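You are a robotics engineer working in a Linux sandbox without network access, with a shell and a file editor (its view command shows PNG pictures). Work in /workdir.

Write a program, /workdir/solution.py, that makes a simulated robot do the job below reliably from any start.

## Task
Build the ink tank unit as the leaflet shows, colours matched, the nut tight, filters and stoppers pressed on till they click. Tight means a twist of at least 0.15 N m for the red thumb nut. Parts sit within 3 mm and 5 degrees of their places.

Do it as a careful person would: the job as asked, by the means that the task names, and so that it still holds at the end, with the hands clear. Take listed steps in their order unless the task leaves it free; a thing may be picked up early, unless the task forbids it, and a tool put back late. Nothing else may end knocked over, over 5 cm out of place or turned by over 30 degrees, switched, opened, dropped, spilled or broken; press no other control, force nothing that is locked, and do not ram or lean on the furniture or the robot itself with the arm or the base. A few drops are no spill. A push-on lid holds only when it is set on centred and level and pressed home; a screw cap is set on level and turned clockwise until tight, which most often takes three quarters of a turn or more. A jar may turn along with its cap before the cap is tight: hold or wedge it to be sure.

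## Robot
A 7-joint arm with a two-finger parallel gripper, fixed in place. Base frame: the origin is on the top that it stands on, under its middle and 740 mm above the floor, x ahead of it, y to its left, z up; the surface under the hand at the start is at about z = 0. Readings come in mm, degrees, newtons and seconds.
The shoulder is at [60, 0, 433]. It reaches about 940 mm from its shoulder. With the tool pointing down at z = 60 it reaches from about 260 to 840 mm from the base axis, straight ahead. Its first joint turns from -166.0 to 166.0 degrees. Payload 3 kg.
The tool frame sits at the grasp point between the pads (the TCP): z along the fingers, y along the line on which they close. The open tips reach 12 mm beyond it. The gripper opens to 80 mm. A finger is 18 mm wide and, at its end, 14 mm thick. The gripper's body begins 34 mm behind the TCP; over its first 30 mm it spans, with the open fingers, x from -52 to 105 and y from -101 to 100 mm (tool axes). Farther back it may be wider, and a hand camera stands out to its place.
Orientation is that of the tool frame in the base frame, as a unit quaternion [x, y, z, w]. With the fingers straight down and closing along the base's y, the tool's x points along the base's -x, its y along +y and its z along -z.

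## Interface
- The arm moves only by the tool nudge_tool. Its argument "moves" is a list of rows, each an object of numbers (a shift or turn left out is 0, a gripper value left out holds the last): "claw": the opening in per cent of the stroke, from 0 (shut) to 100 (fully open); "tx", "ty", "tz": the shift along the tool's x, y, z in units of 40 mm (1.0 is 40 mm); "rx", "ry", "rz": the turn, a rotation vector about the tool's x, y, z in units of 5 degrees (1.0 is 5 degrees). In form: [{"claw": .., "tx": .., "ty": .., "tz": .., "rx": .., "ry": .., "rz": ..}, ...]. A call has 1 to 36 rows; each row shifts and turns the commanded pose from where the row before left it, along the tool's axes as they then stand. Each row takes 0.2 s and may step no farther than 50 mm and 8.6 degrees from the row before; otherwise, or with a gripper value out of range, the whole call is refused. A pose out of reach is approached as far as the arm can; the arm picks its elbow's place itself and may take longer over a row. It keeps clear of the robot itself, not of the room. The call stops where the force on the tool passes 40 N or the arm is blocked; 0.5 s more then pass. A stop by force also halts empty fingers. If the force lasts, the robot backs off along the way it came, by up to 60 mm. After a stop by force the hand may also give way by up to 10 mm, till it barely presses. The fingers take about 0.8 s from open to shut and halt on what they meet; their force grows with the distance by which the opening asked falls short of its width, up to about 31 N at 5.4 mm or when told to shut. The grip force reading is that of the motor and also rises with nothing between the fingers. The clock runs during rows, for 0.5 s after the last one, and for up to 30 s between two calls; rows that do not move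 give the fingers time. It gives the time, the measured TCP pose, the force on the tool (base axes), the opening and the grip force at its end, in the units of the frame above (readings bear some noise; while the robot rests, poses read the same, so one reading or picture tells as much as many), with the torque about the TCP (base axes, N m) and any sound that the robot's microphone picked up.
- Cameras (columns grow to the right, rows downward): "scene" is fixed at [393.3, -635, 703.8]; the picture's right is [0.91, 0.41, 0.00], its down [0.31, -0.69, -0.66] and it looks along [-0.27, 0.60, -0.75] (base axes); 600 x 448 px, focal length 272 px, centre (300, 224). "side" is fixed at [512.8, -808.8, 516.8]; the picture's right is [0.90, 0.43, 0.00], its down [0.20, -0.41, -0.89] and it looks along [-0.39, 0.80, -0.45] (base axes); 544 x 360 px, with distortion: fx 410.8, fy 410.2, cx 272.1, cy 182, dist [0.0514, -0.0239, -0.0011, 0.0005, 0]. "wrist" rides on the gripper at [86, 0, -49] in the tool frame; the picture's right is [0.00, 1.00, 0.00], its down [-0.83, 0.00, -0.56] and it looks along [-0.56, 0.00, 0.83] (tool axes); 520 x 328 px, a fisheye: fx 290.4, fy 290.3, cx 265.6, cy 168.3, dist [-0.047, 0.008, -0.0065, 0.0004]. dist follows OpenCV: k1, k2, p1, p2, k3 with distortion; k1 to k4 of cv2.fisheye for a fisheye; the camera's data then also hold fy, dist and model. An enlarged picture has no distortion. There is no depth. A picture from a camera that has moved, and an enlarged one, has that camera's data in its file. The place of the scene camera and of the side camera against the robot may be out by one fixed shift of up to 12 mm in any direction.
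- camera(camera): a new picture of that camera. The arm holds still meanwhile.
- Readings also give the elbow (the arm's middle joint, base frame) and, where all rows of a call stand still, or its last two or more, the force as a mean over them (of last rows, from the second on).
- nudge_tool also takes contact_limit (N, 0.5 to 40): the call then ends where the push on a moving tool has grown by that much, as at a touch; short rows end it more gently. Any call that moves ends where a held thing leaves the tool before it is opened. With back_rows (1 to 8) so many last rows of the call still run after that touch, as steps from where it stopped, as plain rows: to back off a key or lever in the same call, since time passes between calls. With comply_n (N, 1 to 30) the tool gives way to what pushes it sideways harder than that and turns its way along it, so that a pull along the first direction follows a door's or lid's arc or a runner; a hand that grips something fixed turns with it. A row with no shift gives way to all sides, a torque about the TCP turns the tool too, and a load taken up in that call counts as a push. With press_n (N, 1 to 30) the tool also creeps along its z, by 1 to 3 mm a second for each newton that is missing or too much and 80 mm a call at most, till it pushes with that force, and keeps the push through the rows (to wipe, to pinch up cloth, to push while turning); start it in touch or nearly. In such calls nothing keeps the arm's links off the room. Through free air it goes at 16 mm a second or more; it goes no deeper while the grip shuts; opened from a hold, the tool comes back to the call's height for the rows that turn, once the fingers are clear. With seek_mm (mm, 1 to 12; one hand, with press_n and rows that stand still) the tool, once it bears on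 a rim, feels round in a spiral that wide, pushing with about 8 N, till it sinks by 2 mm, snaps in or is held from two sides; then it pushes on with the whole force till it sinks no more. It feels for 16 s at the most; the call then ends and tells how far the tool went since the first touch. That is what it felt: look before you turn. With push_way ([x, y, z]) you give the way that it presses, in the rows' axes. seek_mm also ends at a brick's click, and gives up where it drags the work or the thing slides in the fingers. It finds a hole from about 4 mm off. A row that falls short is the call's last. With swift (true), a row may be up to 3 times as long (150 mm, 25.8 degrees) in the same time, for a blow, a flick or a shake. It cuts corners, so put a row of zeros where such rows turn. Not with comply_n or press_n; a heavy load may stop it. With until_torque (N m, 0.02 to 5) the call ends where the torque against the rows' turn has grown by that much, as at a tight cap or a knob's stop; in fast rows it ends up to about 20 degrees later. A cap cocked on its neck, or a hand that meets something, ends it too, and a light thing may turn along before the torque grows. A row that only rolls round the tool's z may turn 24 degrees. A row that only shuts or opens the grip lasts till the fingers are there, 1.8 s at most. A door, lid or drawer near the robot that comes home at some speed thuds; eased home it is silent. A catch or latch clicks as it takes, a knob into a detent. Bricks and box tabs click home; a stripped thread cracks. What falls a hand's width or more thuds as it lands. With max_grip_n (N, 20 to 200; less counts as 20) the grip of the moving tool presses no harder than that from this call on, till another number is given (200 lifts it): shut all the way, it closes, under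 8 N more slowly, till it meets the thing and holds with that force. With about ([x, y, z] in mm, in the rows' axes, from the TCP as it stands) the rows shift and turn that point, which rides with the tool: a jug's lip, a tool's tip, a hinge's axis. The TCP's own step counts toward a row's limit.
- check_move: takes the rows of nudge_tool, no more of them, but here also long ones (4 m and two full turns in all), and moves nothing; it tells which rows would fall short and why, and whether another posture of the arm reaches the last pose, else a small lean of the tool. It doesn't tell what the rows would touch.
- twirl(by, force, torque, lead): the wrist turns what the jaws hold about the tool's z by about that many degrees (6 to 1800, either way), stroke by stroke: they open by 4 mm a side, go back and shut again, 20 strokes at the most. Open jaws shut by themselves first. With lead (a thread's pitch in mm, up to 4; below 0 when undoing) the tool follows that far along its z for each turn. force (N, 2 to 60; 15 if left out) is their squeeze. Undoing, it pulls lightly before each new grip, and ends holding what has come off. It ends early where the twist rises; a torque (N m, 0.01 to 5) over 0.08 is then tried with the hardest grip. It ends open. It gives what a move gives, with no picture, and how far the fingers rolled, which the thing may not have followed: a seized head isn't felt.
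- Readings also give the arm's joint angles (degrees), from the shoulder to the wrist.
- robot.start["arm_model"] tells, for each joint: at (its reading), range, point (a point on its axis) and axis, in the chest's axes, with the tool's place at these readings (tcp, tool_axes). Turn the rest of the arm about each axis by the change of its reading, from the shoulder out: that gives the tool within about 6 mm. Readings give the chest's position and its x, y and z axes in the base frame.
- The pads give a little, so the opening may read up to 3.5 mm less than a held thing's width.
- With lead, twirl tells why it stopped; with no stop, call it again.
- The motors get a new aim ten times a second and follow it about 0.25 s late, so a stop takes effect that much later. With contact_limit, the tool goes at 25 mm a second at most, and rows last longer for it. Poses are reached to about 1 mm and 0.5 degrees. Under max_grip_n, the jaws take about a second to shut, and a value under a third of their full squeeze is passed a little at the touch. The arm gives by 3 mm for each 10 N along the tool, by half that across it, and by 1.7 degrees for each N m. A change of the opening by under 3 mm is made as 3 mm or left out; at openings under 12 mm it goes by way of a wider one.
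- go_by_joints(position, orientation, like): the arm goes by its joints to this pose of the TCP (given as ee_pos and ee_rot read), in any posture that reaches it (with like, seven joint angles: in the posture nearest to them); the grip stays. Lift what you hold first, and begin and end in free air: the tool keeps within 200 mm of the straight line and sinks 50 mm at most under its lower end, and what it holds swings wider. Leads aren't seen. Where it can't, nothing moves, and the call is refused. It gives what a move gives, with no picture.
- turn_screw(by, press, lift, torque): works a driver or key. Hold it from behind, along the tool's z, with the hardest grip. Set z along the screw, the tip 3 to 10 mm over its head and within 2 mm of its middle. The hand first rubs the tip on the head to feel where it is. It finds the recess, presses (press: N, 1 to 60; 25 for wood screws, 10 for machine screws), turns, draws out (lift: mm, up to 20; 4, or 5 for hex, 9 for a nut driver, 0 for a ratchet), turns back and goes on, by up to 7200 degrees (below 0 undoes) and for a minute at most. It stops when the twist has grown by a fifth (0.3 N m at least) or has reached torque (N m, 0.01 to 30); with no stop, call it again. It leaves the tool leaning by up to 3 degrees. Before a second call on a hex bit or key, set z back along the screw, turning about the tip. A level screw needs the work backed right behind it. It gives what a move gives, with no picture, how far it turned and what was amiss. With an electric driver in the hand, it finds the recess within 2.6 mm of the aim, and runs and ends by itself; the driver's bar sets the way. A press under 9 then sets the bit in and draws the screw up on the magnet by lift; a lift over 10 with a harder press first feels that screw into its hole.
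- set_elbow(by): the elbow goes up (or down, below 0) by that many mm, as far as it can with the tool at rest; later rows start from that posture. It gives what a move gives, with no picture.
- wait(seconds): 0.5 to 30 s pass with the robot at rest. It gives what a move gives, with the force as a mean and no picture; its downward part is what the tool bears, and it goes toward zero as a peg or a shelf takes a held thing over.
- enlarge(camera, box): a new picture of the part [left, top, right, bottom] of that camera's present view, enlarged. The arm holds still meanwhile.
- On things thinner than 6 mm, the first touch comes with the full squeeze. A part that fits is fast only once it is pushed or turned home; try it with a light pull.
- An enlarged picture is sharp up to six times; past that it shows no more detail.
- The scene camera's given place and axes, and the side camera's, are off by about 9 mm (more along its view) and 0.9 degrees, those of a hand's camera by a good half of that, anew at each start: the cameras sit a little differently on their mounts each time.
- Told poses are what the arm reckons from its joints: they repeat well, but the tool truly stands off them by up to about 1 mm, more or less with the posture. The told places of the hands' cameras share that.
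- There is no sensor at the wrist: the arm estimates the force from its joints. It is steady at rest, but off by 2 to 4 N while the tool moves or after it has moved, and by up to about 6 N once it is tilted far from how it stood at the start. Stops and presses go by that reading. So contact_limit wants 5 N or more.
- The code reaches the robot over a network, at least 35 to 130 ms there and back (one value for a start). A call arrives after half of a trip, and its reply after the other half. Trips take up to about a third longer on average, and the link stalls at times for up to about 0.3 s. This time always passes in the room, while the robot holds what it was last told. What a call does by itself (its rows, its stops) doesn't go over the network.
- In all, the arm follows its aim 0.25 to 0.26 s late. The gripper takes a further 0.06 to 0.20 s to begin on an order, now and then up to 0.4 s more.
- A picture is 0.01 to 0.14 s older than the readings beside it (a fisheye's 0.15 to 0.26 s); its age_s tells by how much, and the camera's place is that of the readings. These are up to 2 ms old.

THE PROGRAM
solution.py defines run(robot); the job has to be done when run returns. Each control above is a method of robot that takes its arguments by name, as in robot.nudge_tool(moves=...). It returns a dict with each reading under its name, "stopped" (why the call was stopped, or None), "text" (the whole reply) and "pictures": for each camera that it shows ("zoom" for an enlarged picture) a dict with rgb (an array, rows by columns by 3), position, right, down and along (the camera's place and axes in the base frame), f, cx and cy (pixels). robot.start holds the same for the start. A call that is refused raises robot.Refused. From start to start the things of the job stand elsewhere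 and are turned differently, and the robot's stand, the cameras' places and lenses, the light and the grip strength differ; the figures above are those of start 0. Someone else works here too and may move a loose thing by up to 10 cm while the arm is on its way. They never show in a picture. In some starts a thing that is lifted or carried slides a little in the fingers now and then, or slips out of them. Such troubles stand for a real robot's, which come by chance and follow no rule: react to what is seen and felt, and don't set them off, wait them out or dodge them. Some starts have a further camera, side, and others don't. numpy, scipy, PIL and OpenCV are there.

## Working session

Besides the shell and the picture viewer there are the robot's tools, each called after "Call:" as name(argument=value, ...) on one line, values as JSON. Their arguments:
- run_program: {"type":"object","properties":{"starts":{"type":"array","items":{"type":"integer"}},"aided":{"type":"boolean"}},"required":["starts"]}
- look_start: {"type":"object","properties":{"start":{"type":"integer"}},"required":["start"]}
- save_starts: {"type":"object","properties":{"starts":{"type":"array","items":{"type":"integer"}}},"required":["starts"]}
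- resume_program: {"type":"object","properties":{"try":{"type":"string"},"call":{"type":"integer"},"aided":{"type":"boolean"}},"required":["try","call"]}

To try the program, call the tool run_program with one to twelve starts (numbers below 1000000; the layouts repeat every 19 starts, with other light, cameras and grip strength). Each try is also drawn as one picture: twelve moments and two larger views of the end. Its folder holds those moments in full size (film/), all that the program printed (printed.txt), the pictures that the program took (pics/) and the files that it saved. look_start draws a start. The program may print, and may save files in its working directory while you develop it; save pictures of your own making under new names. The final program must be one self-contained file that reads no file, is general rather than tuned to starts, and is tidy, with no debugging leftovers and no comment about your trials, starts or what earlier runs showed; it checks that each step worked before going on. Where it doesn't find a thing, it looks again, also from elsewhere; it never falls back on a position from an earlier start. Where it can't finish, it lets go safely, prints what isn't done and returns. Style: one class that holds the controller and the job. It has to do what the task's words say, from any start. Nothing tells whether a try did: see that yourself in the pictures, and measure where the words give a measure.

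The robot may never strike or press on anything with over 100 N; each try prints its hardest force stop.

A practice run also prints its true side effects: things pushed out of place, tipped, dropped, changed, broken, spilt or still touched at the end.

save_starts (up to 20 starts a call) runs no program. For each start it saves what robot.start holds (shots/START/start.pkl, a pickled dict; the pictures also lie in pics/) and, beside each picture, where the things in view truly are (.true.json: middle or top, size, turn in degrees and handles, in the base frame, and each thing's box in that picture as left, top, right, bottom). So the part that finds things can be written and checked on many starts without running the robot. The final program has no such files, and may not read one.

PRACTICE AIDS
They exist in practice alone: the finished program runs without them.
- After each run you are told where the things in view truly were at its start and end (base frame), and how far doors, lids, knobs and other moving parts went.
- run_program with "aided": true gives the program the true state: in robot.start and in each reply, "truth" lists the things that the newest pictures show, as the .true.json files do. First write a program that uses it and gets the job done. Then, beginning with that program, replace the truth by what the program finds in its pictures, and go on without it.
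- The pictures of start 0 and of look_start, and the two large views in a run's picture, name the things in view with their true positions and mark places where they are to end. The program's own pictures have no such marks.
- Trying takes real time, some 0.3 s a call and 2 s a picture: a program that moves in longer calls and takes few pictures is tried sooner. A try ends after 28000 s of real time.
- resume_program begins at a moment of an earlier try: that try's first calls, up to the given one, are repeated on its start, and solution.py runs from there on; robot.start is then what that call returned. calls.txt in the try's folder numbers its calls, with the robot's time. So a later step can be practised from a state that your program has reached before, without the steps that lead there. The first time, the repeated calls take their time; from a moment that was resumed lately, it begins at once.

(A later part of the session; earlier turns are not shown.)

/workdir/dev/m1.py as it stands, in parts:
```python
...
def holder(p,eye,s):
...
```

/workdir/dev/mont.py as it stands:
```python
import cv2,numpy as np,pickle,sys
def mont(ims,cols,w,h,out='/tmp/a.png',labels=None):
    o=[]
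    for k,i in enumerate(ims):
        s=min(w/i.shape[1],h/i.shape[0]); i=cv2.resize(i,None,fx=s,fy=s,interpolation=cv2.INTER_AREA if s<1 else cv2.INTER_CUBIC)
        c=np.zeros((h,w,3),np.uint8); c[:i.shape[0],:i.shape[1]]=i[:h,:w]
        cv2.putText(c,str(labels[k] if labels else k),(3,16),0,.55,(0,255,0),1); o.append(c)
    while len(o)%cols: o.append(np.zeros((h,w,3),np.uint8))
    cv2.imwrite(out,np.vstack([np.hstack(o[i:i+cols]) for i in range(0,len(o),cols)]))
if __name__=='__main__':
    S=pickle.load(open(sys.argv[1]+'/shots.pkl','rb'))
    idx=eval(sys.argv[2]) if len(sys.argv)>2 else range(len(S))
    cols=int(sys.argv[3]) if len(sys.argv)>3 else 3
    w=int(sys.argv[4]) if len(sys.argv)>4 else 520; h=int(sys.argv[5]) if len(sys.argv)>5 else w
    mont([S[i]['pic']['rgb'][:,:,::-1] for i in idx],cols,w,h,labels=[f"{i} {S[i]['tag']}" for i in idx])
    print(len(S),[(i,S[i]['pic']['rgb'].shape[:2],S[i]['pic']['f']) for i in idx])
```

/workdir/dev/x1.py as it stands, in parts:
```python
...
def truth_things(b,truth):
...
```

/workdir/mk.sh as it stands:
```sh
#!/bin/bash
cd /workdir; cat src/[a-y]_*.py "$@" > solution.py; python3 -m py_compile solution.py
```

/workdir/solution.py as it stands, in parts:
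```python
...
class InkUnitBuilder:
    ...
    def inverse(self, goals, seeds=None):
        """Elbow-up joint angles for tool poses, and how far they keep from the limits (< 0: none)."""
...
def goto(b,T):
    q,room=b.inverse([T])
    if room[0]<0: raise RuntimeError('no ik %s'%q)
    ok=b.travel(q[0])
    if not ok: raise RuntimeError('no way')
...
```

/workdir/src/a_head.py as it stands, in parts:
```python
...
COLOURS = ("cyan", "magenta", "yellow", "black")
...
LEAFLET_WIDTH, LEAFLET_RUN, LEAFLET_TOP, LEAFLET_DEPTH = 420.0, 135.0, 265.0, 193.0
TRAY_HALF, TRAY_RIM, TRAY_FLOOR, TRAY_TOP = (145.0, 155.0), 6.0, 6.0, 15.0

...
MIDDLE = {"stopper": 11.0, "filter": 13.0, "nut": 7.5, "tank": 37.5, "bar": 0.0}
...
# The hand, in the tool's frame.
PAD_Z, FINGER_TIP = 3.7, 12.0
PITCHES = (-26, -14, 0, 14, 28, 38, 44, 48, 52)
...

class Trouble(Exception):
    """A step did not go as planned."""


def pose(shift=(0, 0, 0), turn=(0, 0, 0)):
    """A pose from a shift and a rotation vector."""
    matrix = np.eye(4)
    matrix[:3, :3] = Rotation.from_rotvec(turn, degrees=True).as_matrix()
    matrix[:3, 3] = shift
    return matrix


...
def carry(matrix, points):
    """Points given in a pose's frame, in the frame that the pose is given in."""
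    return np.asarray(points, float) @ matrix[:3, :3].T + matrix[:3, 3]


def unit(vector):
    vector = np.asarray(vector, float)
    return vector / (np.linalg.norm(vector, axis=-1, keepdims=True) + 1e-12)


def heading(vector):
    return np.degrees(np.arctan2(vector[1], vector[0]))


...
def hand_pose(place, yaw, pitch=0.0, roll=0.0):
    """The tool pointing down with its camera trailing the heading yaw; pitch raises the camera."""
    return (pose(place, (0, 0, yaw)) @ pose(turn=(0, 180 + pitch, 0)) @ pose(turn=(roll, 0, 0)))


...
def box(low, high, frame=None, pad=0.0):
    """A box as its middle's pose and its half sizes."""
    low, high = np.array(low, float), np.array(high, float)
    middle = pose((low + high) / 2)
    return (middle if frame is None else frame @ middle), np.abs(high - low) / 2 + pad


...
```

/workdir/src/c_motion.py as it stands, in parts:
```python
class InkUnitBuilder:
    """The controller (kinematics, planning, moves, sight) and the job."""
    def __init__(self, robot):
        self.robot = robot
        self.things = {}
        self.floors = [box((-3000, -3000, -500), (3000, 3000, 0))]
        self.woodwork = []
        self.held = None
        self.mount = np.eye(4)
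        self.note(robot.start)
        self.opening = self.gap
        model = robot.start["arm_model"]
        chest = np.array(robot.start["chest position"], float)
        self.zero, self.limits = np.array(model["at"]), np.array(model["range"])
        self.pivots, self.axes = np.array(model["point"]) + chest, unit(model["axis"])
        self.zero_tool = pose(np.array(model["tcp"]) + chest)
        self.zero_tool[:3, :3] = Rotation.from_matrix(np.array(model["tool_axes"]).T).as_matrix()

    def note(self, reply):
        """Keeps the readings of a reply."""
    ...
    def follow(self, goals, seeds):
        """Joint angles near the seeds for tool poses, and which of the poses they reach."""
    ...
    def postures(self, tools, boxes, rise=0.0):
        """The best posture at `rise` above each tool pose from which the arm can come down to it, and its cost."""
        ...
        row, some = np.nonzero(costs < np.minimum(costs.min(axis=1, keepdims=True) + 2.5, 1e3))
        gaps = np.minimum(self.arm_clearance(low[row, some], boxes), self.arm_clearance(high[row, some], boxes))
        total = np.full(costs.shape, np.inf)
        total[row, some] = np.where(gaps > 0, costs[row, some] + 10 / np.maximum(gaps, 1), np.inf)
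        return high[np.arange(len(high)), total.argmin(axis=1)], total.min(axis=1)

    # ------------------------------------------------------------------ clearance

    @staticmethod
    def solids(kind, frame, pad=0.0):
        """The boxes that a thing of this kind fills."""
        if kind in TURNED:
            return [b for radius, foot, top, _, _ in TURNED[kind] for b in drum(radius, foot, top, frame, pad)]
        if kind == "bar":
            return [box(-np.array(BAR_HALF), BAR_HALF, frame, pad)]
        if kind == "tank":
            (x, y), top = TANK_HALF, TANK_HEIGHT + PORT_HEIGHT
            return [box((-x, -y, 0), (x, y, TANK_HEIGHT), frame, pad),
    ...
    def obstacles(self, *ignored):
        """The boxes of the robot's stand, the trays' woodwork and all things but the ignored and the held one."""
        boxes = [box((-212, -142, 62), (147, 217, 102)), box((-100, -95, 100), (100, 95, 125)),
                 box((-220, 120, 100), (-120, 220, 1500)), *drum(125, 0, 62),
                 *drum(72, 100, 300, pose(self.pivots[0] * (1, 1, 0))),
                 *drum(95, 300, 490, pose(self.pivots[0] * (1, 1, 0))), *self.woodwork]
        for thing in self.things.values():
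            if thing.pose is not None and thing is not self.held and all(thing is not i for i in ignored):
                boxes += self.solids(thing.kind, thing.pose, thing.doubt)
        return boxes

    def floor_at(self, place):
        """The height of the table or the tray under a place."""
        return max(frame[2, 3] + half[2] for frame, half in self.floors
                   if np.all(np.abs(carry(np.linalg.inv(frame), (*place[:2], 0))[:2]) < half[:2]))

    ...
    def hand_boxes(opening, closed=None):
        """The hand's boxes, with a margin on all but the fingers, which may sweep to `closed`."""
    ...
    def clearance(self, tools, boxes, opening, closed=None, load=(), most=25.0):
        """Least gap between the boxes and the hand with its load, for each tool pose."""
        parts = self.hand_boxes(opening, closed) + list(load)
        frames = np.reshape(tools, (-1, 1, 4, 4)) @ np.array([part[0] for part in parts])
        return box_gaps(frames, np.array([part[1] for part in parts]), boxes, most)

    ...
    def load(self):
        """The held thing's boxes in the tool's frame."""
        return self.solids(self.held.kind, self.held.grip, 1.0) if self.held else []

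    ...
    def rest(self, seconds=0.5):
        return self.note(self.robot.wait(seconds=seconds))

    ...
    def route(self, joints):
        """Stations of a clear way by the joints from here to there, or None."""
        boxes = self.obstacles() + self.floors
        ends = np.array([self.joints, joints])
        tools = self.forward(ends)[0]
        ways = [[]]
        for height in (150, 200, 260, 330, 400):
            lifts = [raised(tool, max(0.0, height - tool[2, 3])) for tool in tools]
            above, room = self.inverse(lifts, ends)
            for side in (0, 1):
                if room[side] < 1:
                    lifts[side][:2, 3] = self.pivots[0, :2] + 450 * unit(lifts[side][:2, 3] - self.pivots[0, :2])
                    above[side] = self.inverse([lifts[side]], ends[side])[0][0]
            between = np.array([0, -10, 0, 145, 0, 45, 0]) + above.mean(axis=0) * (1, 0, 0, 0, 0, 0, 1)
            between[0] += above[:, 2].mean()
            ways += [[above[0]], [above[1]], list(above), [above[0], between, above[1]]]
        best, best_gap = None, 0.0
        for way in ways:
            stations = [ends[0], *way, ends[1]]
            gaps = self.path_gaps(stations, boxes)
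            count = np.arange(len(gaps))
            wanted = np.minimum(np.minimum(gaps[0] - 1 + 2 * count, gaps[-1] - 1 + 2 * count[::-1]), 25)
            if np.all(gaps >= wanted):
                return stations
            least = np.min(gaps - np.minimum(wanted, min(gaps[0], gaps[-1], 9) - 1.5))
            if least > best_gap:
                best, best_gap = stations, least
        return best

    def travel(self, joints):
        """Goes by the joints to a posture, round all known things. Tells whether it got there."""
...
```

View /tmp/a.png

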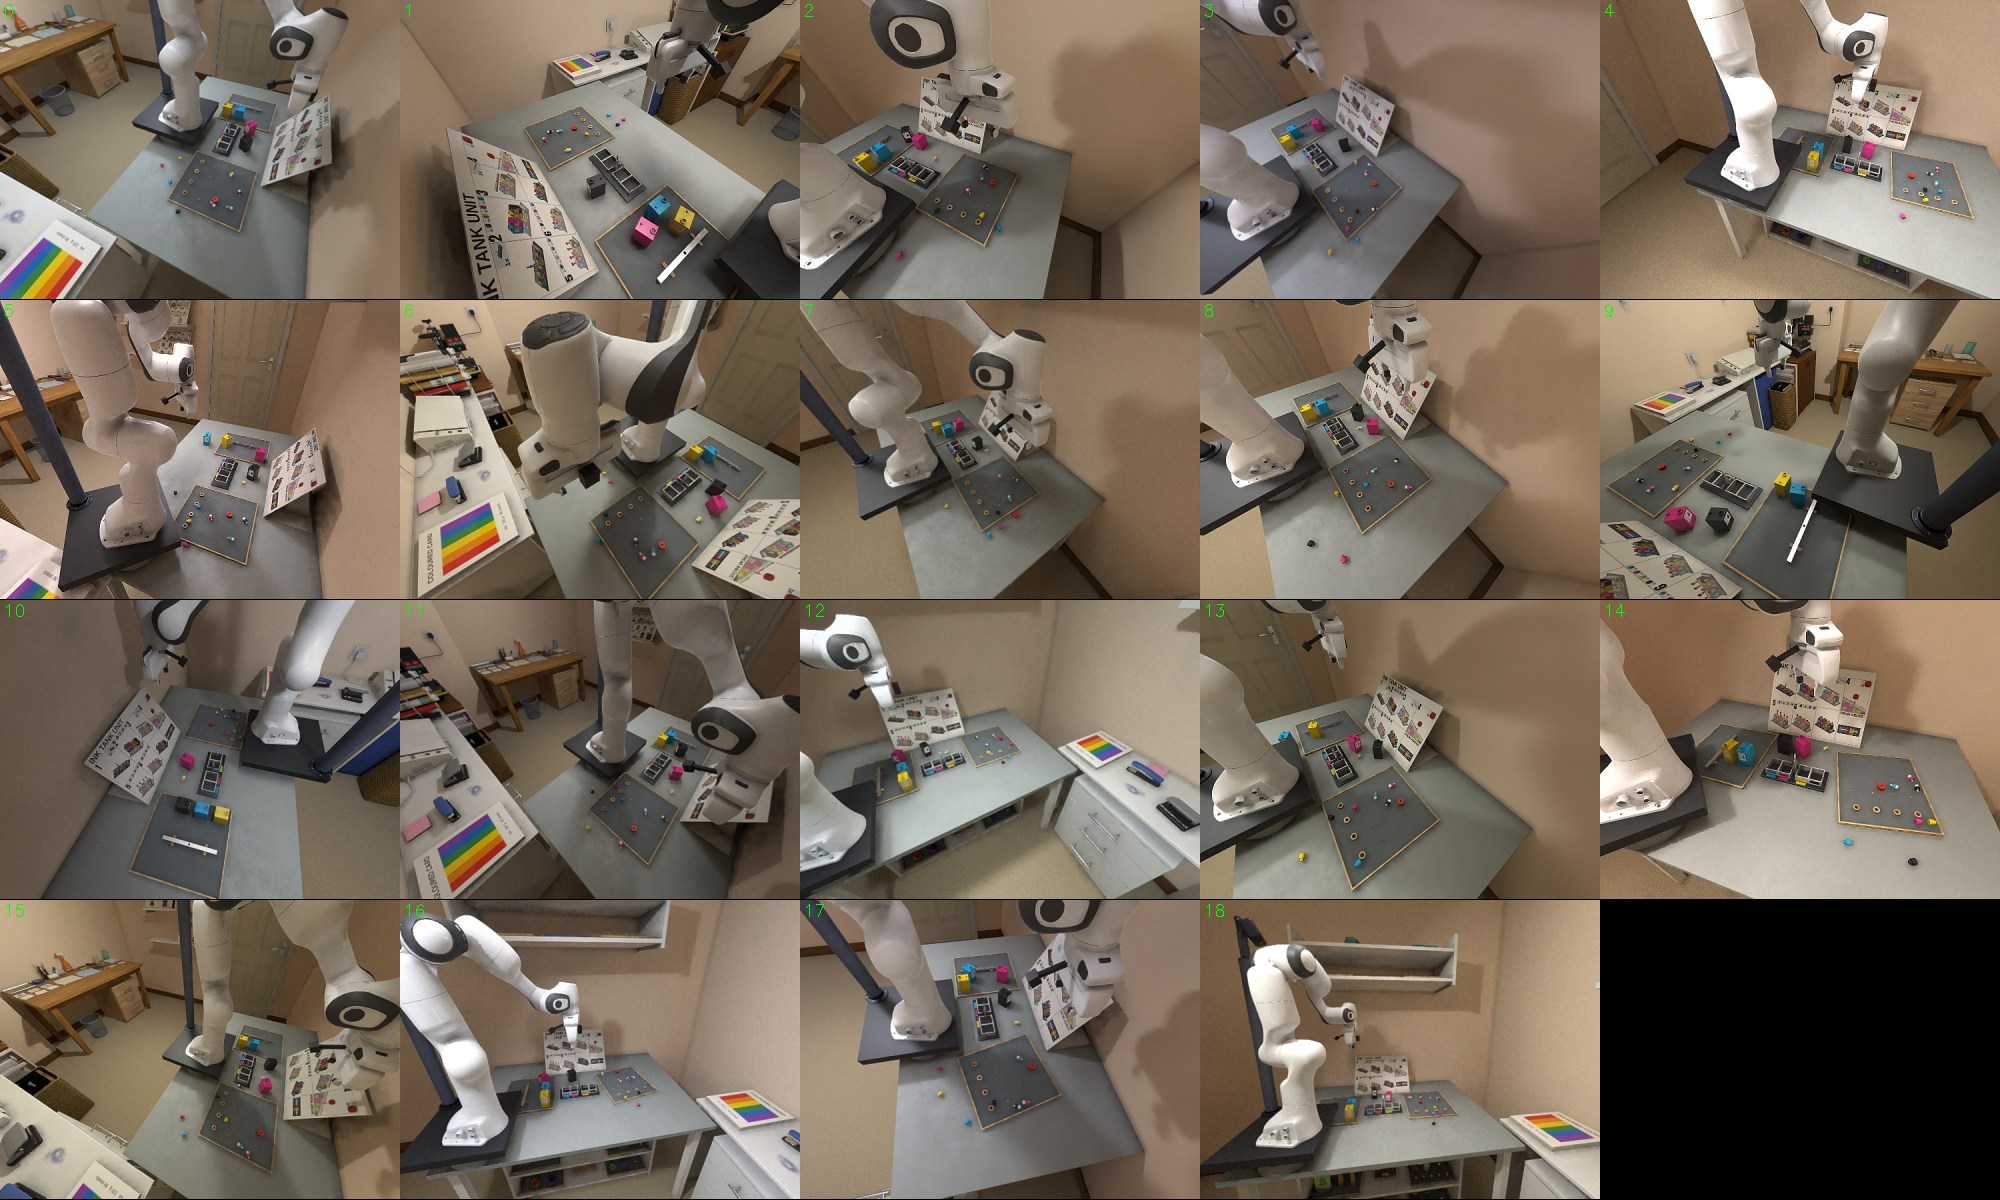

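```bash
cd /workdir; python3 - <<'E'
import sys,pickle,cv2
sys.path.insert(0,'dev')
from mont import mont
S=pickle.load(open('runs/005_start4/shots.pkl','rb'))
idx=[2,4,6,10,13,16,19,22,25,27,29,31,35,39,42,44,46,48,50,52]
idx=[i for i in idx if i<len(S)]
mont([S[i]['pic']['rgb'][:,:,::-1] for i in idx],5,360,360,labels=[f"{i} {S[i]['tag']}" for i in idx]); print(len(S))
E
```

```text
43
```

View /tmp/a.png

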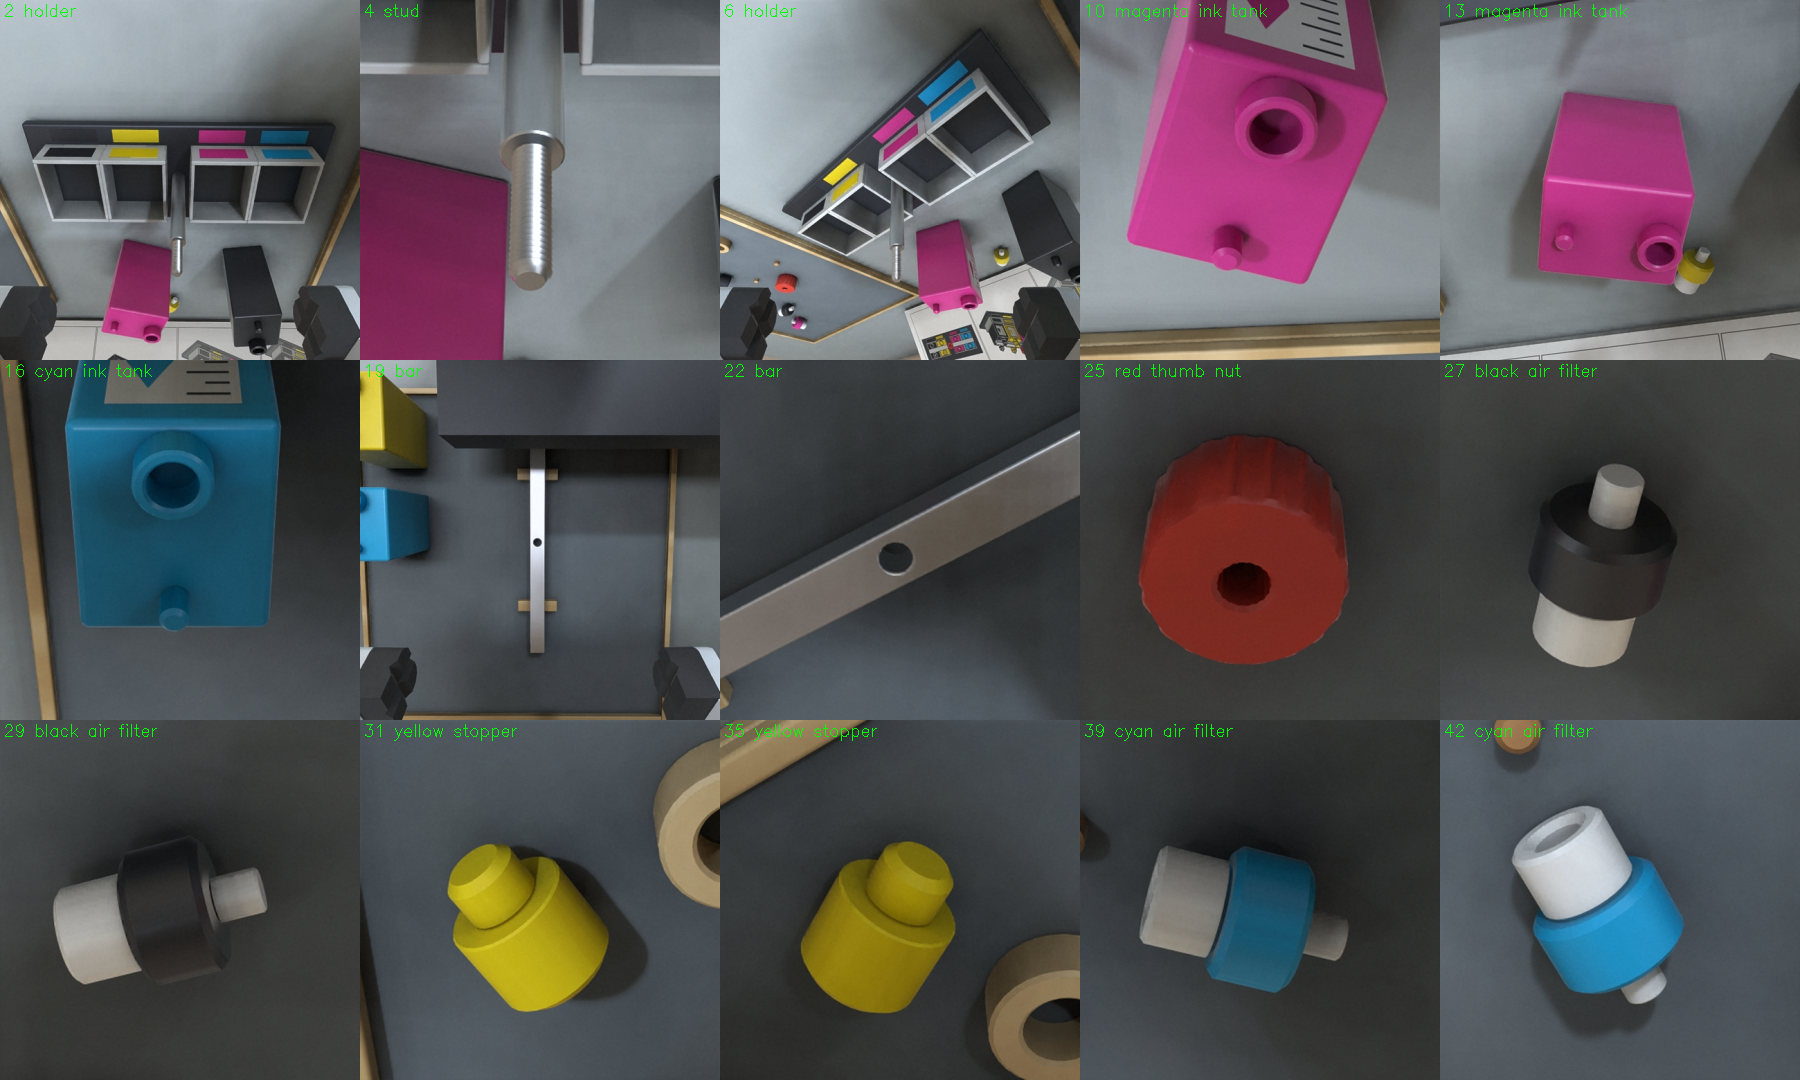

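```bash
cd /workdir; python3 - <<'E'
import re
p='src/a_head.py'; s=open(p).read()
s=s.replace('''class Trouble(Exception):
    """A step did not go as planned."""


''','')
s=s.replace("TRAY_HALF, TRAY_RIM, TRAY_FLOOR, TRAY_TOP = (145.0, 155.0), 6.0, 6.0, 15.0","TRAY_FLOOR, WOOD_TOP = 6.5, 15.0")
open(p,'w').write(s)
p='src/c_motion.py'; s=open(p).read()
s=s.replace('''        self.floors = [box((-3000, -3000, -500), (3000, 3000, 0))]
''','''        self.table = [box((-3000, -3000, -500), (3000, 3000, 0))]
''').replace('self.floors','self.table')
s=s.replace('''        self.mount = np.eye(4)
        self.note(robot.start)
''','''        self.note(robot.start)
        self.lens = robot.start["pictures"]["wrist"]
        self.camera = np.linalg.inv(self.tool) @ eye_of(self.lens)
        self.mount = np.zeros(6)
''')
a=s.index('    def floor_at'); b=s.index('    @staticmethod\n    def hand_boxes')
s=s[:a]+s[b:]
s=s.replace('''            above, room = self.inverse(lifts, ends)
            for side in (0, 1):
                if room[side] < 1:
                    lifts[side][:2, 3] = self.pivots[0, :2] + 450 * unit(lifts[side][:2, 3] - self.pivots[0, :2])
                    above[side] = self.inverse([lifts[side]], ends[side])[0][0]
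''','''            above, reached = self.follow(lifts, ends)
            for side in np.flatnonzero(~reached):
                lifts[side][:2, 3] = self.pivots[0, :2] + 450 * unit(lifts[side][:2, 3] - self.pivots[0, :2])
                above[side] = self.follow([lifts[side]], ends[side])[0][0]
''')
open(p,'w').write(s)
p='src/g_plan.py'; s=open(p).read()
s=s.replace('self.floors','self.table').replace('Trouble','RuntimeError')
open(p,'w').write(s)
E
cat > src/b_shapes.py <<'E'


def eye_of(picture):
    """A picture's camera as a pose: x to the right, y down, z along the view."""
    eye = pose(picture["position"])
    eye[:3, :3] = Rotation.from_matrix(np.array([picture[key] for key in ("right", "down", "along")]).T).as_matrix()
    return eye


def hidden(eye, points, boxes):
    """Which points lie in or behind one of the boxes, seen from the eye."""
    frames, halves = np.array([b[0] for b in boxes]), np.array([b[1] for b in boxes])
    start = np.einsum("bji,bj->bi", frames[:, :3, :3], eye - frames[:, :3, 3])[:, None]
    rays = (points - eye) @ frames[:, :3, :3] + 1e-9
    low, high = (-halves[:, None] - start) / rays, (halves[:, None] - start) / rays
    enter, leave = np.minimum(low, high).max(axis=2), np.maximum(low, high).min(axis=2)
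    return np.any((0 < enter) & (enter < np.minimum(leave, 1)), axis=0)
E
cat > src/d_look.py <<'E'

    # ------------------------------------------------------------------ pictures

    def look(self, target, span):
        """An enlarged picture from the hand's camera that covers `span` round the target."""
        self.rest()
        lens, local = self.lens, carry(np.linalg.inv(self.tool @ self.camera), target)
        angle = np.arctan2(np.linalg.norm(local[:2]), local[2])
        radius = lens["f"] * angle * (1 + np.dot(lens["dist"], angle ** np.arange(2, 9, 2)))
        size = np.array(lens["rgb"].shape[1::-1])
        half = np.clip(lens["f"] * np.arctan2(span / 2, np.linalg.norm(local)), size[0] / 12, size[1] / 2)
        middle = np.clip((lens["cx"], lens["cy"]) + radius * unit(local[:2]), half, size - half)
        window = [int(round(value)) for value in (*(middle - half), *(middle + half))]
        picture = self.robot.enlarge(camera="wrist", box=window)["pictures"]["zoom"]
        hand = [(self.tool @ frame, half + 1) for frame, half in self.hand_boxes(self.gap)[-6:]]
        return SimpleNamespace(rgb=picture["rgb"], told=eye_of(picture), tool=self.tool, hand=hand, f=picture["f"],
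                               centre=np.array((picture["cx"], picture["cy"])) - 0.5)

    def face(self, target, distance, slants, unlike=(), ignored=(), towards=None):
        """Takes the camera to a clear view of the target, at one of the slants from the vertical.

        It shuns the lines of sight of the views `unlike` and favours the heading `towards`. Tells whether it got there.
        """
        tools, eyes = [], []
        for yaw, (slant, aside) in product(range(0, 360, 20), slants):
            tool = hand_pose((0, 0, 0), yaw, CAMERA_SLANT - slant - aside)
            eye = tool @ self.camera @ pose(turn=(aside, 0, 0))
            tools.append(pose(target - carry(eye, (0, 0, distance))) @ tool)
            eyes.append(target - distance * eye[:3, 2])
        tools, boxes = np.array(tools), self.obstacles()
        sights = unit(target - np.array(eyes))
        joints, costs = self.postures(tools, boxes)
        costs += np.abs(joints - self.joints) @ (2, 1, 1, 1, 1, 1, 0.5) / 100
        costs[self.clearance(tools, boxes + self.table, self.gap, load=self.load()) < 15] = np.inf
        around, screens = target + 10 * np.array([(0, 0, 0), (1, 0, 0), (-1, 0, 0), (0, 1, 0), (0, -1, 0)]), self.screens(*ignored)
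        costs += [20 * hidden(eye, around, screens).mean() for eye in eyes]
        for view in unlike:
            apart = np.degrees(np.arccos(np.clip(sights @ unit(target - view.told[:3, 3]), -1, 1)))
            costs += np.maximum(45 - apart, 0) / 3
        if towards is not None:
            costs += 6 * (1 - unit(sights[:, :2]) @ unit(towards[:2]))
        return any(costs[index] < np.inf and self.travel(joints[index]) for index in np.argsort(costs)[:6])

    def screens(self, *ignored):
        """The boxes that may hide a thing from the camera."""
        return self.obstacles(*ignored)[len(self.woodwork):]
E
python3 - <<'E'
p='/workdir/src/c_motion.py'; s=open(p).read()
s=s.replace('''        boxes = [box((-212, -142, 62), (147, 217, 102)), box((-100, -95, 100), (100, 95, 125)),''','''        boxes = [*self.woodwork, box((-212, -142, 62), (147, 217, 102)), box((-100, -95, 100), (100, 95, 125)),''').replace("(1, 1, 0))), *self.woodwork]","(1, 1, 0)))]")
open(p,'w').write(s)
p='/workdir/src/a_head.py'; s=open(p).read()
s=s.replace("PAD_Z, FINGER_TIP = 3.7, 12.0","PAD_Z, FINGER_TIP, CAMERA_SLANT = 3.7, 12.0, 34.0")
open(p,'w').write(s)
E
cat > dev/e8.py <<'E'

def run(robot):
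    import json,glob
    b=InkUnitBuilder(robot); V=[]; TR={}
    enl=robot.enlarge
    class W:
        def __getattr__(s,k): return getattr(robot,k)
        def enlarge(s,**k):
            r=robot.enlarge(**k); s.truth=r.get('truth',[]); return r
    b.robot=W()
    def snap(X,span,tag):
        v=b.look(X,span); v.tag=tag; v.truth=b.robot.truth; V.append(v); TR.update({t['name']:t for t in v.truth}); return v
    TR.update({t['name']:t for t in robot.start['truth']})
    az0=heading(b.tool[:3,3]); ring=sorted(range(-90,91,45),key=lambda a:abs(a-az0))
    for az in [az0]+ring[:3]:
        T=pose(turn=(0,0,az))@hand_pose((310,0,430),0,10)
        q,c=b.postures(T[None],b.obstacles()); print(az,q.round(),c,b.travel(q[0]))
        snap(carry(b.tool@b.camera,(0,0,500)),2000,'ring')
    truth_things(b,list(TR.values())); H=b.holder.pose
    for t in b.things.values(): t.doubt=3
    vs=[]
    for d,sl in ((330,[(20,0)]),(300,[(34,0)]),(300,[(34,0)]),(260,[(44,0),(34,0)]),(220,[(14,20),(34,0)])):
        X=carry(H,(0,0,20)); ok=b.face(X,d,sl,vs,[b.holder],H[:3,1]); print('cal',ok,b.joints.round()); vs.append(snap(X,270,'cal'))
    for x,y in ((-400,-170),(-400,90),(-130,130),(-130,-170),(130,-170),(130,130),(400,90),(400,-170)):
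        X=carry(H,(x,y,10)); ok=b.face(X,430,[(20,0),(5,0)]); print('survey',x,y,ok,b.joints.round())
        if ok: snap(X,430,'survey')
    truth_things(b,list(TR.values()))
    pick=['black stopper','black filter','black tank','clamp bar','thumb nut']+[COLOURS[(int(robot.start['ee_pos'][0])+i)%3]+' '+k for i,k in enumerate(('tank','filter','stopper'))]
    for n in pick:
        t=b.things.get(n)
        if t is None: continue
        vs=[]
        for i in range(2):
            X=carry(t.pose,(0,0,MIDDLE[t.kind]+(15 if t.kind=='tank' else 0))); ok=b.face(X,{'bar':260,'tank':240}.get(t.kind,210),[(34,0),(14,20)],vs,[t]); print(n,ok,b.joints.round())
            if ok: vs.append(snap(X,{'bar':250,'tank':140}.get(t.kind,60),n)); truth_things(b,[u for u in vs[-1].truth if 'leaflet' not in u['name'] and 'holder' not in u['name']])
    pickle.dump((V,TR,robot.start),open('views.pkl','wb')); print('time',b.rest()['time'])
E
./mk.sh dev/x1.py dev/e8.py && echo ok
```

```text
ok
```

Call:
run_program(starts=[0,5], aided=true)

```text
start 0: the program ran to its end; ended at 169 s after 118 calls; force stops 0; side effects: none; picture: runs/014_start0/film.png
truly, at the start (base frame, mm): ink tank holder middle [266.0, 50.0, 53.0], turned -90.0 degrees; cyan ink tank middle [269.0, 240.0, 48.0], turned -90.0 degrees; magenta ink tank middle [359.0, 147.0, 42.0], turned -34.0 degrees; yellow ink tank middle [195.0, 240.0, 48.0], turned -90.0 degrees; black ink tank middle [365.0, 27.0, 42.0], turned -120.0 degrees; clamp bar middle [286.0, 360.0, 19.0], turned 0.0 degrees; cyan stopper middle [122.0, -309.0, 8.0], turned 23.0 degrees; cyan air filter middle [396.0, -314.0, 14.0], turned -83.0 degrees; magenta stopper middle [41.0, -248.0, 8.0], turned -74.0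 degrees; magenta air filter middle [331.0, -328.0, 14.0], turned -118.0 degrees; yellow stopper middle [103.0, -172.0, 8.0], turned 0.0 degrees; yellow air filter middle [356.0, -160.0, 14.0], turned -18.0 degrees; black stopper middle [218.0, -410.0, 8.0], turned 26.0 degrees; black air filter middle [416.0, -236.0, 14.0], turned -157.0 degrees; red thumb nut middle [333.0, -306.0, 14.0], turned 105.0 degrees; ink unit leaflet middle [586.0, 50.0, 133.0], turned -90.0 degrees
truly, at the end (base frame, mm): ink tank holder middle [266.0, 50.0, 53.0], turned -90.0 degrees; cyan ink tank middle [269.0, 240.0, 48.0], turned -90.0 degrees; magenta ink tank middle [359.0, 147.0, 42.0], turned -34.0 degrees; yellow ink tank middle [195.0, 240.0, 48.0], turned -90.0 degrees; black ink tank middle [365.0, 27.0, 42.0], turned -120.0 degrees; clamp bar middle [286.0, 360.0, 19.0], turned 0.0 degrees; cyan stopper middle [122.0, -309.0, 8.0], turned 23.0 degrees; cyan air filter middle [396.0, -314.0, 14.0], turned -83.0 degrees; magenta stopper middle [41.0, -248.0, 8.0], turned -74.0 degrees; magenta air filter middle [331.0, -328.0, 14.0], turned -118.0 degrees; yellow stopper middle [103.0, -172.0, 8.0], turned 0.0 degrees; yellow air filter middle [356.0, -160.0, 14.0], turned -18.0 degrees; black stopper middle [218.0, -410.0, 8.0], turned 26.0 degrees; black air filter middle [416.0, -236.0, 14.0], turned -157.0 degrees; red thumb nut middle [333.0, -306.0, 14.0], turned 105.0 degrees; ink fittings tray middle [306.0, -240.0, 8.0], turned -90.0 degrees
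0.9568096331030743 [[  6. -50.  -4. 160.  -3.  81.   3.]] [8.] True
0 [[ -5. -50.   4. 160.   3.  81.  -3.]] [8.] True
45 [[ 55. -46.  -2. 157.   0.  78.   9.]] [6.94] True
-45 [[-55. -45.   2. 157.  -0.  78.  -9.]] [6.9] True
cal True [  -4.  -11.    4.  162. -148.  -25.  -88.]
cal True [  64.   13.  -79.  154. -151.  -27.   20.]
cal True [ 111.    8.  -83.  156. -160.  -24.  -90.]
cal True [  22.    0.   -6.  167.   -2.   23. -182.]
cal True [ -29.   13.   53.  155.  148.  -20. -147.]
survey -400 -170 True [  56.   -4.   24.  140.  -13.   34. -129.]
survey -400 90 True [  41.   10.   12.  122.  -17.   37. -134.]
survey -130 130 True [  26.  -16.   -4.  153.  -19.   34. -123.]
survey -130 -170 True [ 74. -42.   6. 165.   2.  85.  -4.]
survey 130 -170 False [ 74. -42.   6. 165.   2.  85.  -4.]
survey 130 130 True [-16. -10.   6. 139.  -4.  79.  -9.]
survey 400 90 True [-32.   7. -12. 119. -10.  80. -21.]
survey 400 -170 True [-78. -10.  -1. 139.  -9.  78. -15.]
black stopper True [-67.  19.  -1. 142.   0.  20.  -8.]
black stopper True [ -77.   24.    4.  141.   -7.   15. -146.]
black filter True [ -38.   22.    2.  144.   -3.   15. -153.]
black filter True [-36.  17.  -1. 153.   1.  10. -58.]
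black tank True [ -11.   -2.   13.  165.    1.   17. -160.]
black tank True [ -2. -13.   7. 168.   3.  24.   2.]
clamp bar True [ 46.   6.  13. 149.  -3.  26. -38.]
clamp bar True [  44.   17.   13.  140.  -10.   24. -175.]
thumb nut True [ -55.   20.    4.  146.   -6.   14. -164.]
thumb nut True [-51.  17.  -2. 154.   1.   9. -74.]
yellow tank True [  51.   -8.    8.  170.    3.   17. -165.]
yellow tank True [ 17. -17.  65. 170.  44.  23. 100.]
cyan filter True [-30.  21.  -7. 145.   9.  14.  74.]
cyan filter True [-43.  19.  -2. 149.   2.  12. -27.]
magenta stopper True [-54.  14. -18. 166.  77.   4.  92.]
magenta stopper True [ -65.   13.  -16.  167.   83.    4. -183.]
time 168.9

start 5: the program ran to its end; ended at 163 s after 116 calls; force stops 0; side effects: none; picture: runs/014_start5/film.png
truly, at the start (base frame, mm): ink tank holder middle [506.0, 201.0, 53.0], turned -135.0 degrees; cyan ink tank middle [540.0, 513.0, 42.0], turned -38.0 degrees; magenta ink tank middle [747.0, 228.0, 48.0], turned -135.0 degrees; yellow ink tank middle [638.0, 430.0, 48.0], turned 12.0 degrees; black ink tank middle [621.0, 121.0, 42.0], turned -66.0 degrees; clamp bar middle [740.0, 406.0, 19.0], turned -45.0 degrees; cyan stopper middle [281.0, 41.0, 14.0], turned 148.0 degrees; cyan air filter middle [334.0, -143.0, 15.0], turned -40.0 degrees; magenta stopper middle [173.0, -98.0, 8.0], turned -143.0 degrees; magenta air filter middle [308.0, -32.0, 15.0], turned 78.0 degrees; yellow stopper middle [216.0, -12.0, 14.0], turned 157.0 degrees; yellow air filter middle [551.0, 98.0, 9.0], turned 28.0 degrees; black stopper middle [213.0, 160.0, 8.0], turned -98.0 degrees; black air filter middle [431.0, -97.0, 15.0], turned 86.0 degrees; red thumb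 nut middle [386.0, -48.0, 14.0], turned -10.0 degrees
truly, at the end (base frame, mm): ink tank holder middle [506.0, 201.0, 53.0], turned -135.0 degrees; cyan ink tank middle [540.0, 513.0, 42.0], turned -38.0 degrees; magenta ink tank middle [747.0, 228.0, 48.0], turned -135.0 degrees; yellow ink tank middle [638.0, 430.0, 48.0], turned 12.0 degrees; black ink tank middle [621.0, 121.0, 42.0], turned -66.0 degrees; clamp bar middle [740.0, 406.0, 19.0], turned -45.0 degrees; cyan stopper middle [281.0, 41.0, 14.0], turned 148.0 degrees; cyan air filter middle [334.0, -143.0, 15.0], turned -40.0 degrees; magenta stopper middle [173.0, -98.0, 8.0], turned -143.0 degrees; magenta air filter middle [308.0, -32.0, 15.0], turned 78.0 degrees; yellow stopper middle [216.0, -12.0, 14.0], turned 157.0 degrees; yellow air filter middle [551.0, 98.0, 9.0], turned 28.0 degrees; black stopper middle [213.0, 160.0, 8.0], turned -98.0 degrees; black air filter middle [431.0, -97.0, 15.0], turned 86.0 degrees; red thumb nut middle [386.0, -48.0, 14.0], turned -10.0 degrees; ink fittings tray middle [330.0, -33.0, 8.0], turned -135.0 degrees
45.32671308877214 [[ 56. -46.  -2. 157.   0.  78.   9.]] [6.93] True
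45 [[ 55. -46.  -2. 157.   0.  78.   9.]] [6.94] True
90 [[111. -37. -10. 151.  -4.  75.  15.]] [5.37] True
0 [[ -5. -50.   4. 160.   3.  81.  -3.]] [8.02] True
cal True [ 24.   6.   2. 138.  19.  43.  52.]
cal True [  16.   22.   10.  123.   -7.   35. -188.]
cal True [  9.   7.   6. 148.  -2.  25. -64.]
cal True [ 33.  11.  -9. 156. -38.   4.  62.]
cal True [ 32.  22.  -2. 139.   3.  19.  87.]
survey -400 -170 True [  42.   47.    5.   69.  -10.   35. -170.]
survey -400 90 True [  31.   62.   -5.   43.    0.   47. -171.]
survey -130 130 True [  20.   30.   -6.   93.   -7.   46. -140.]
survey -130 -170 True [  37.   17.    4.  112.  -16.   41. -127.]
survey 130 -170 True [ 46. -13.   2. 142.  -6.  79. -10.]
survey 130 130 True [  7. -16.  -6. 148.  -7.  62. -15.]
survey 400 90 True [-36. -24.   7. 152.  -2.  80.  -9.]
survey 400 -170 False [-36. -24.   7. 152.  -2.  80.  -9.]
black stopper True [ 60.  14.  15. 166. 105.  -4.  30.]
black stopper True [  56.   13.    5.  167.  127.   -1. -146.]
black filter True [ -23.   17.    3.  153.   -6.   10. -134.]
black filter True [-11.  12.  -3. 153.   4.  15.   2.]
black tank True [ 12.  18.  -1. 133.   1.  28. -10.]
black tank True [  14.   18.   -0.  127.    0.   36. -146.]
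clamp bar True [  30.   57.    3.   62.   -4.   62. -147.]
clamp bar True [29. 50.  1. 80. -2. 50. -9.]
thumb nut True [ -3.   7.  -4. 162.   2.  11.  -9.]
thumb nut True [ -18.   14.    4.  161.  -10.    5. -144.]
magenta tank True [  14.   39.    6.   90.   -5.   51. -158.]
magenta tank True [ 13.  38.   4.  97.  -4.  45. -21.]
yellow filter True [ 13.  24.   0. 131.  -0.  24. -27.]
yellow filter True [   6.   29.    3.  130.   -4.   21. -148.]
cyan stopper True [   4.   12.   17.  165.  130.   -5. -168.]
cyan stopper True [ 12.  14.  24. 164. 125.  -7. -30.]
time 163.0
```

```bash
cd /workdir; cat > dev/mv.py <<'E'
import sys,pickle
sys.path.insert(0,'/workdir/dev')
from mont import mont
V=pickle.load(open(sys.argv[1]+'/views.pkl','rb'))[0]
idx=eval(sys.argv[2]) if len(sys.argv)>2 else range(len(V))
mont([V[i].rgb[:,:,::-1] for i in idx],int(sys.argv[3]) if len(sys.argv)>3 else 6,int(sys.argv[4]) if len(sys.argv)>4 else 330,int(sys.argv[4]) if len(sys.argv)>4 else 330,labels=[f"{i} {getattr(V[i],'tag','')} f{V[i].f:.0f}" for i in idx]); print(len(V),V[0].rgb.shape)
E
python3 dev/mv.py runs/014_start0
```

```text
32 (520, 520, 3)
```

View /tmp/a.png

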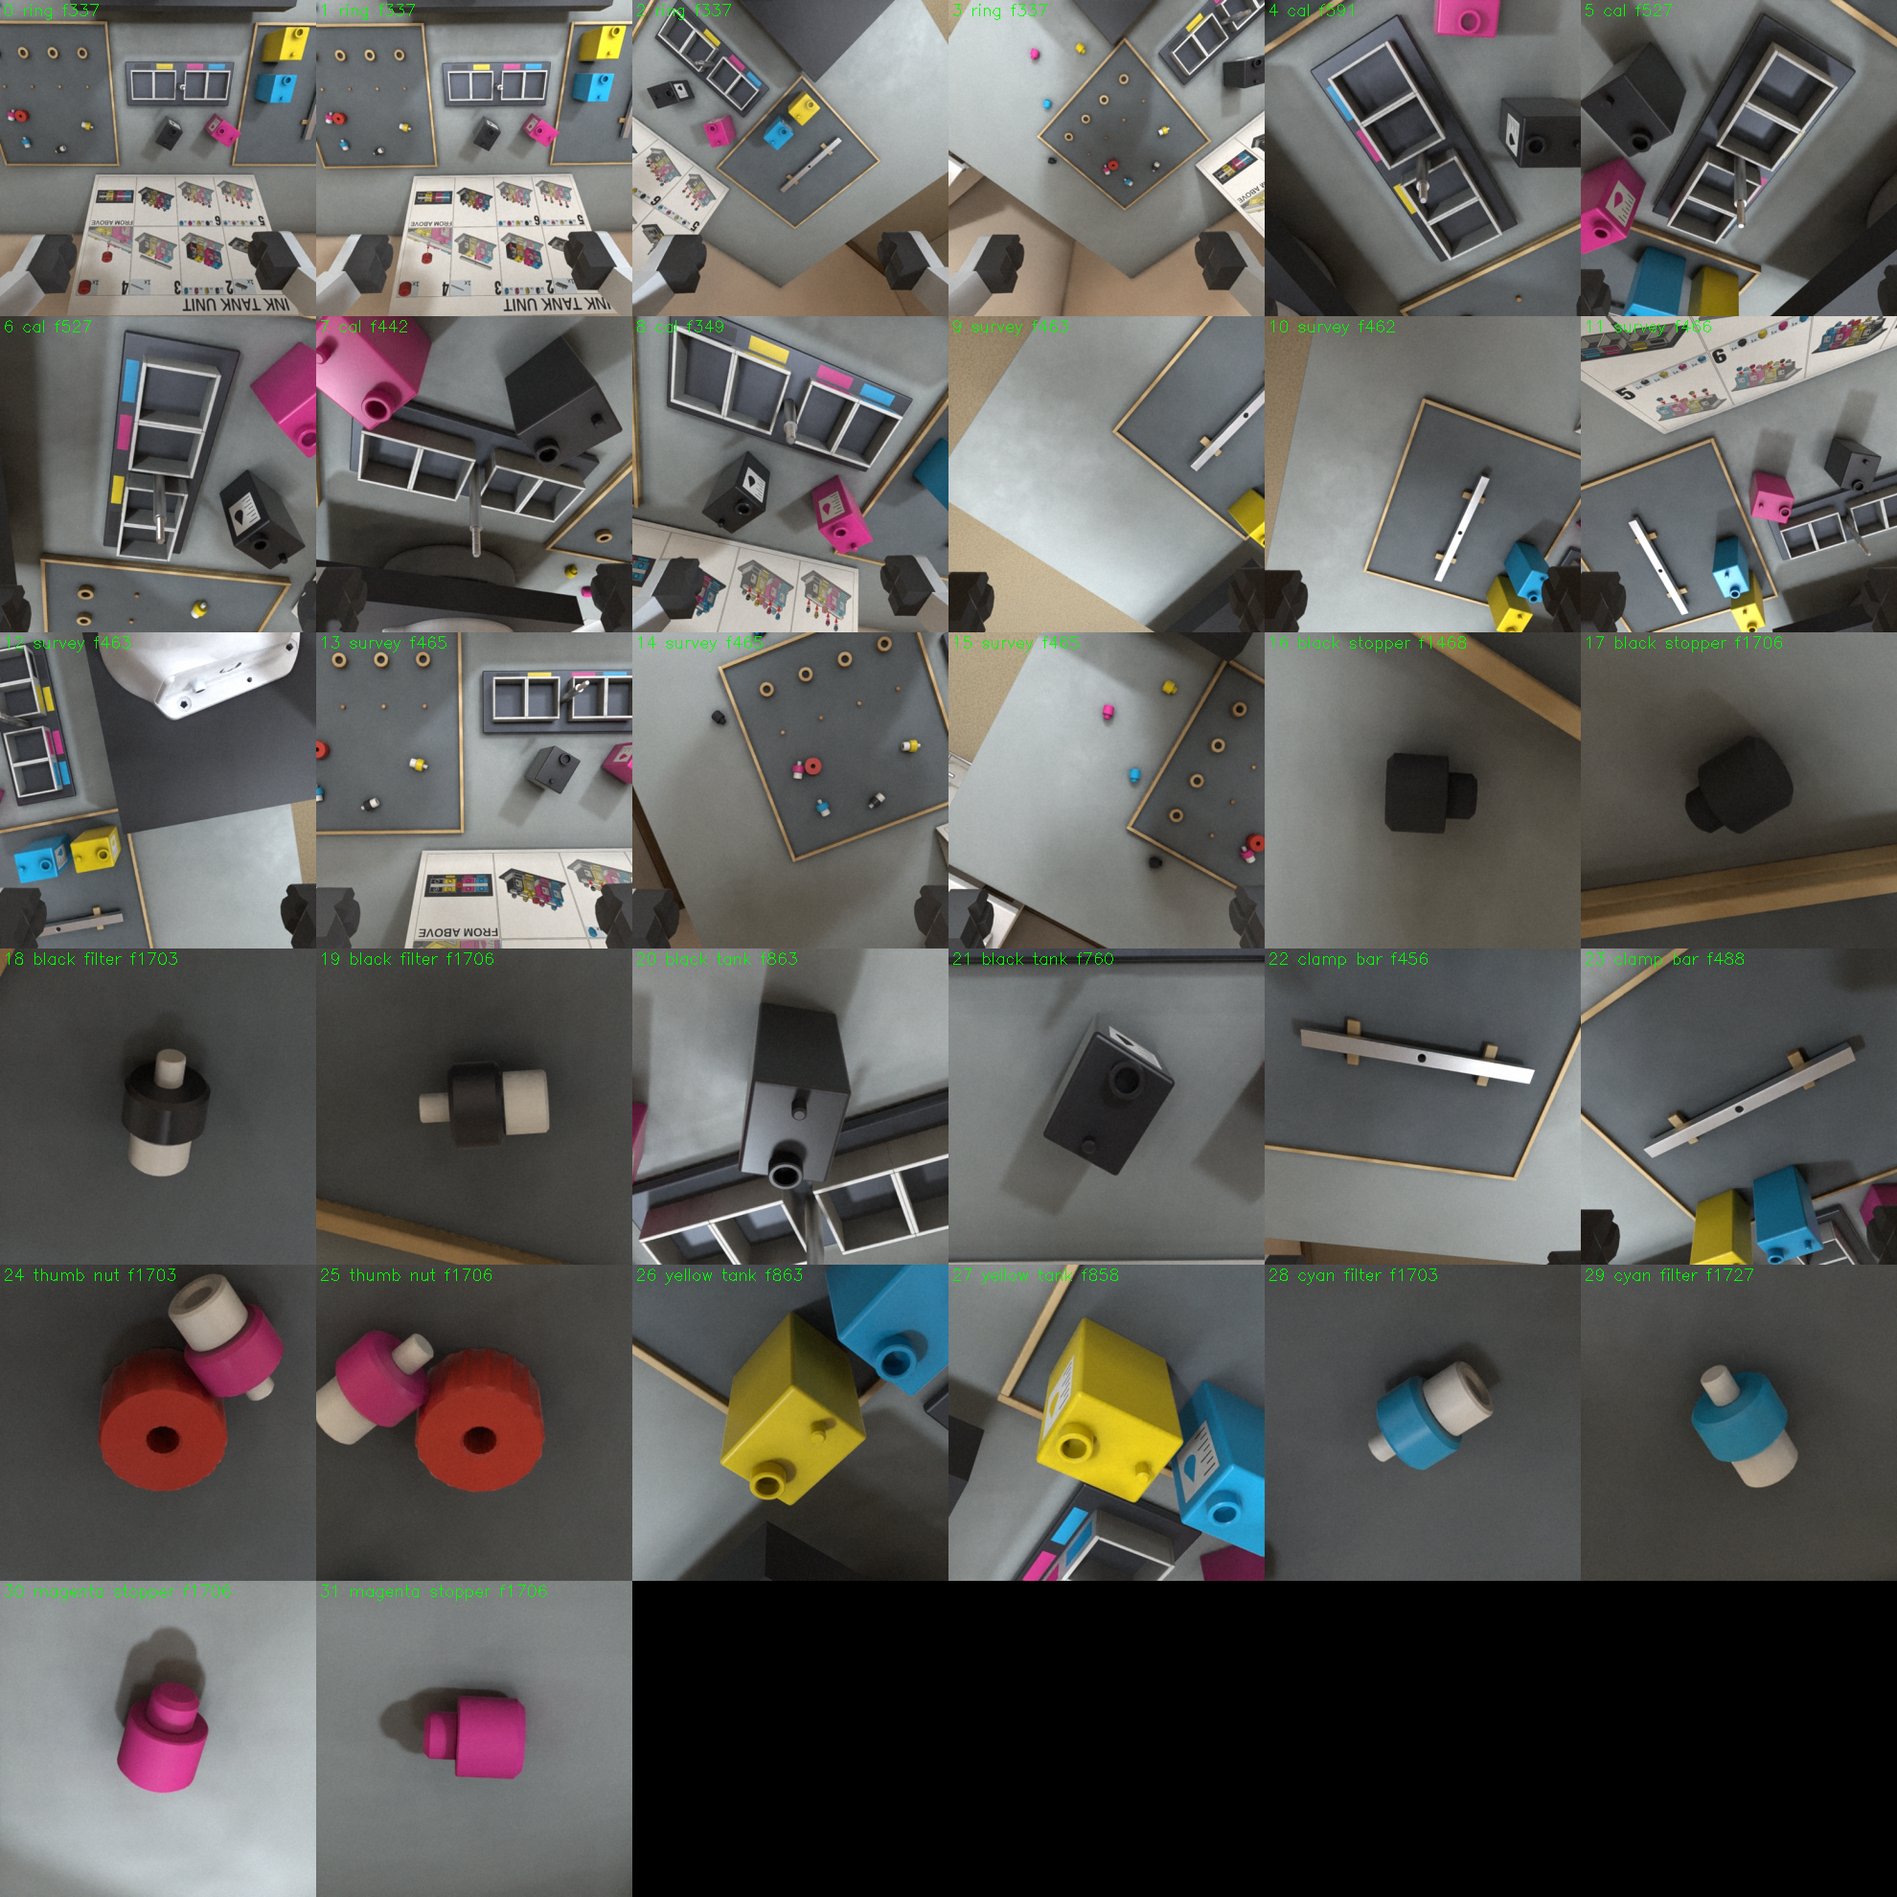

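```bash
cd /workdir; sed -i 's/hand_pose((310,0,430),0,10)/hand_pose((380,0,390),0,14)/; s/for az in \[az0\]+ring\[:3\]/for az in [az0]+[a for a in ring if abs(a)<50]/; s/; print(az,q.round(),c,b.travel(q\[0\]))/; b.travel(q[0])/; s/ print(.cal.,ok,b.joints.round());//; s/; print(.survey.,x,y,ok,b.joints.round())//; s/; print(n,ok,b.joints.round())//' dev/e8.py; ./mk.sh dev/x1.py dev/e8.py && grep -n print dev/e8.py
```

```text
36:    pickle.dump((V,TR,robot.start),open('views.pkl','wb')); print('time',b.rest()['time'])
```

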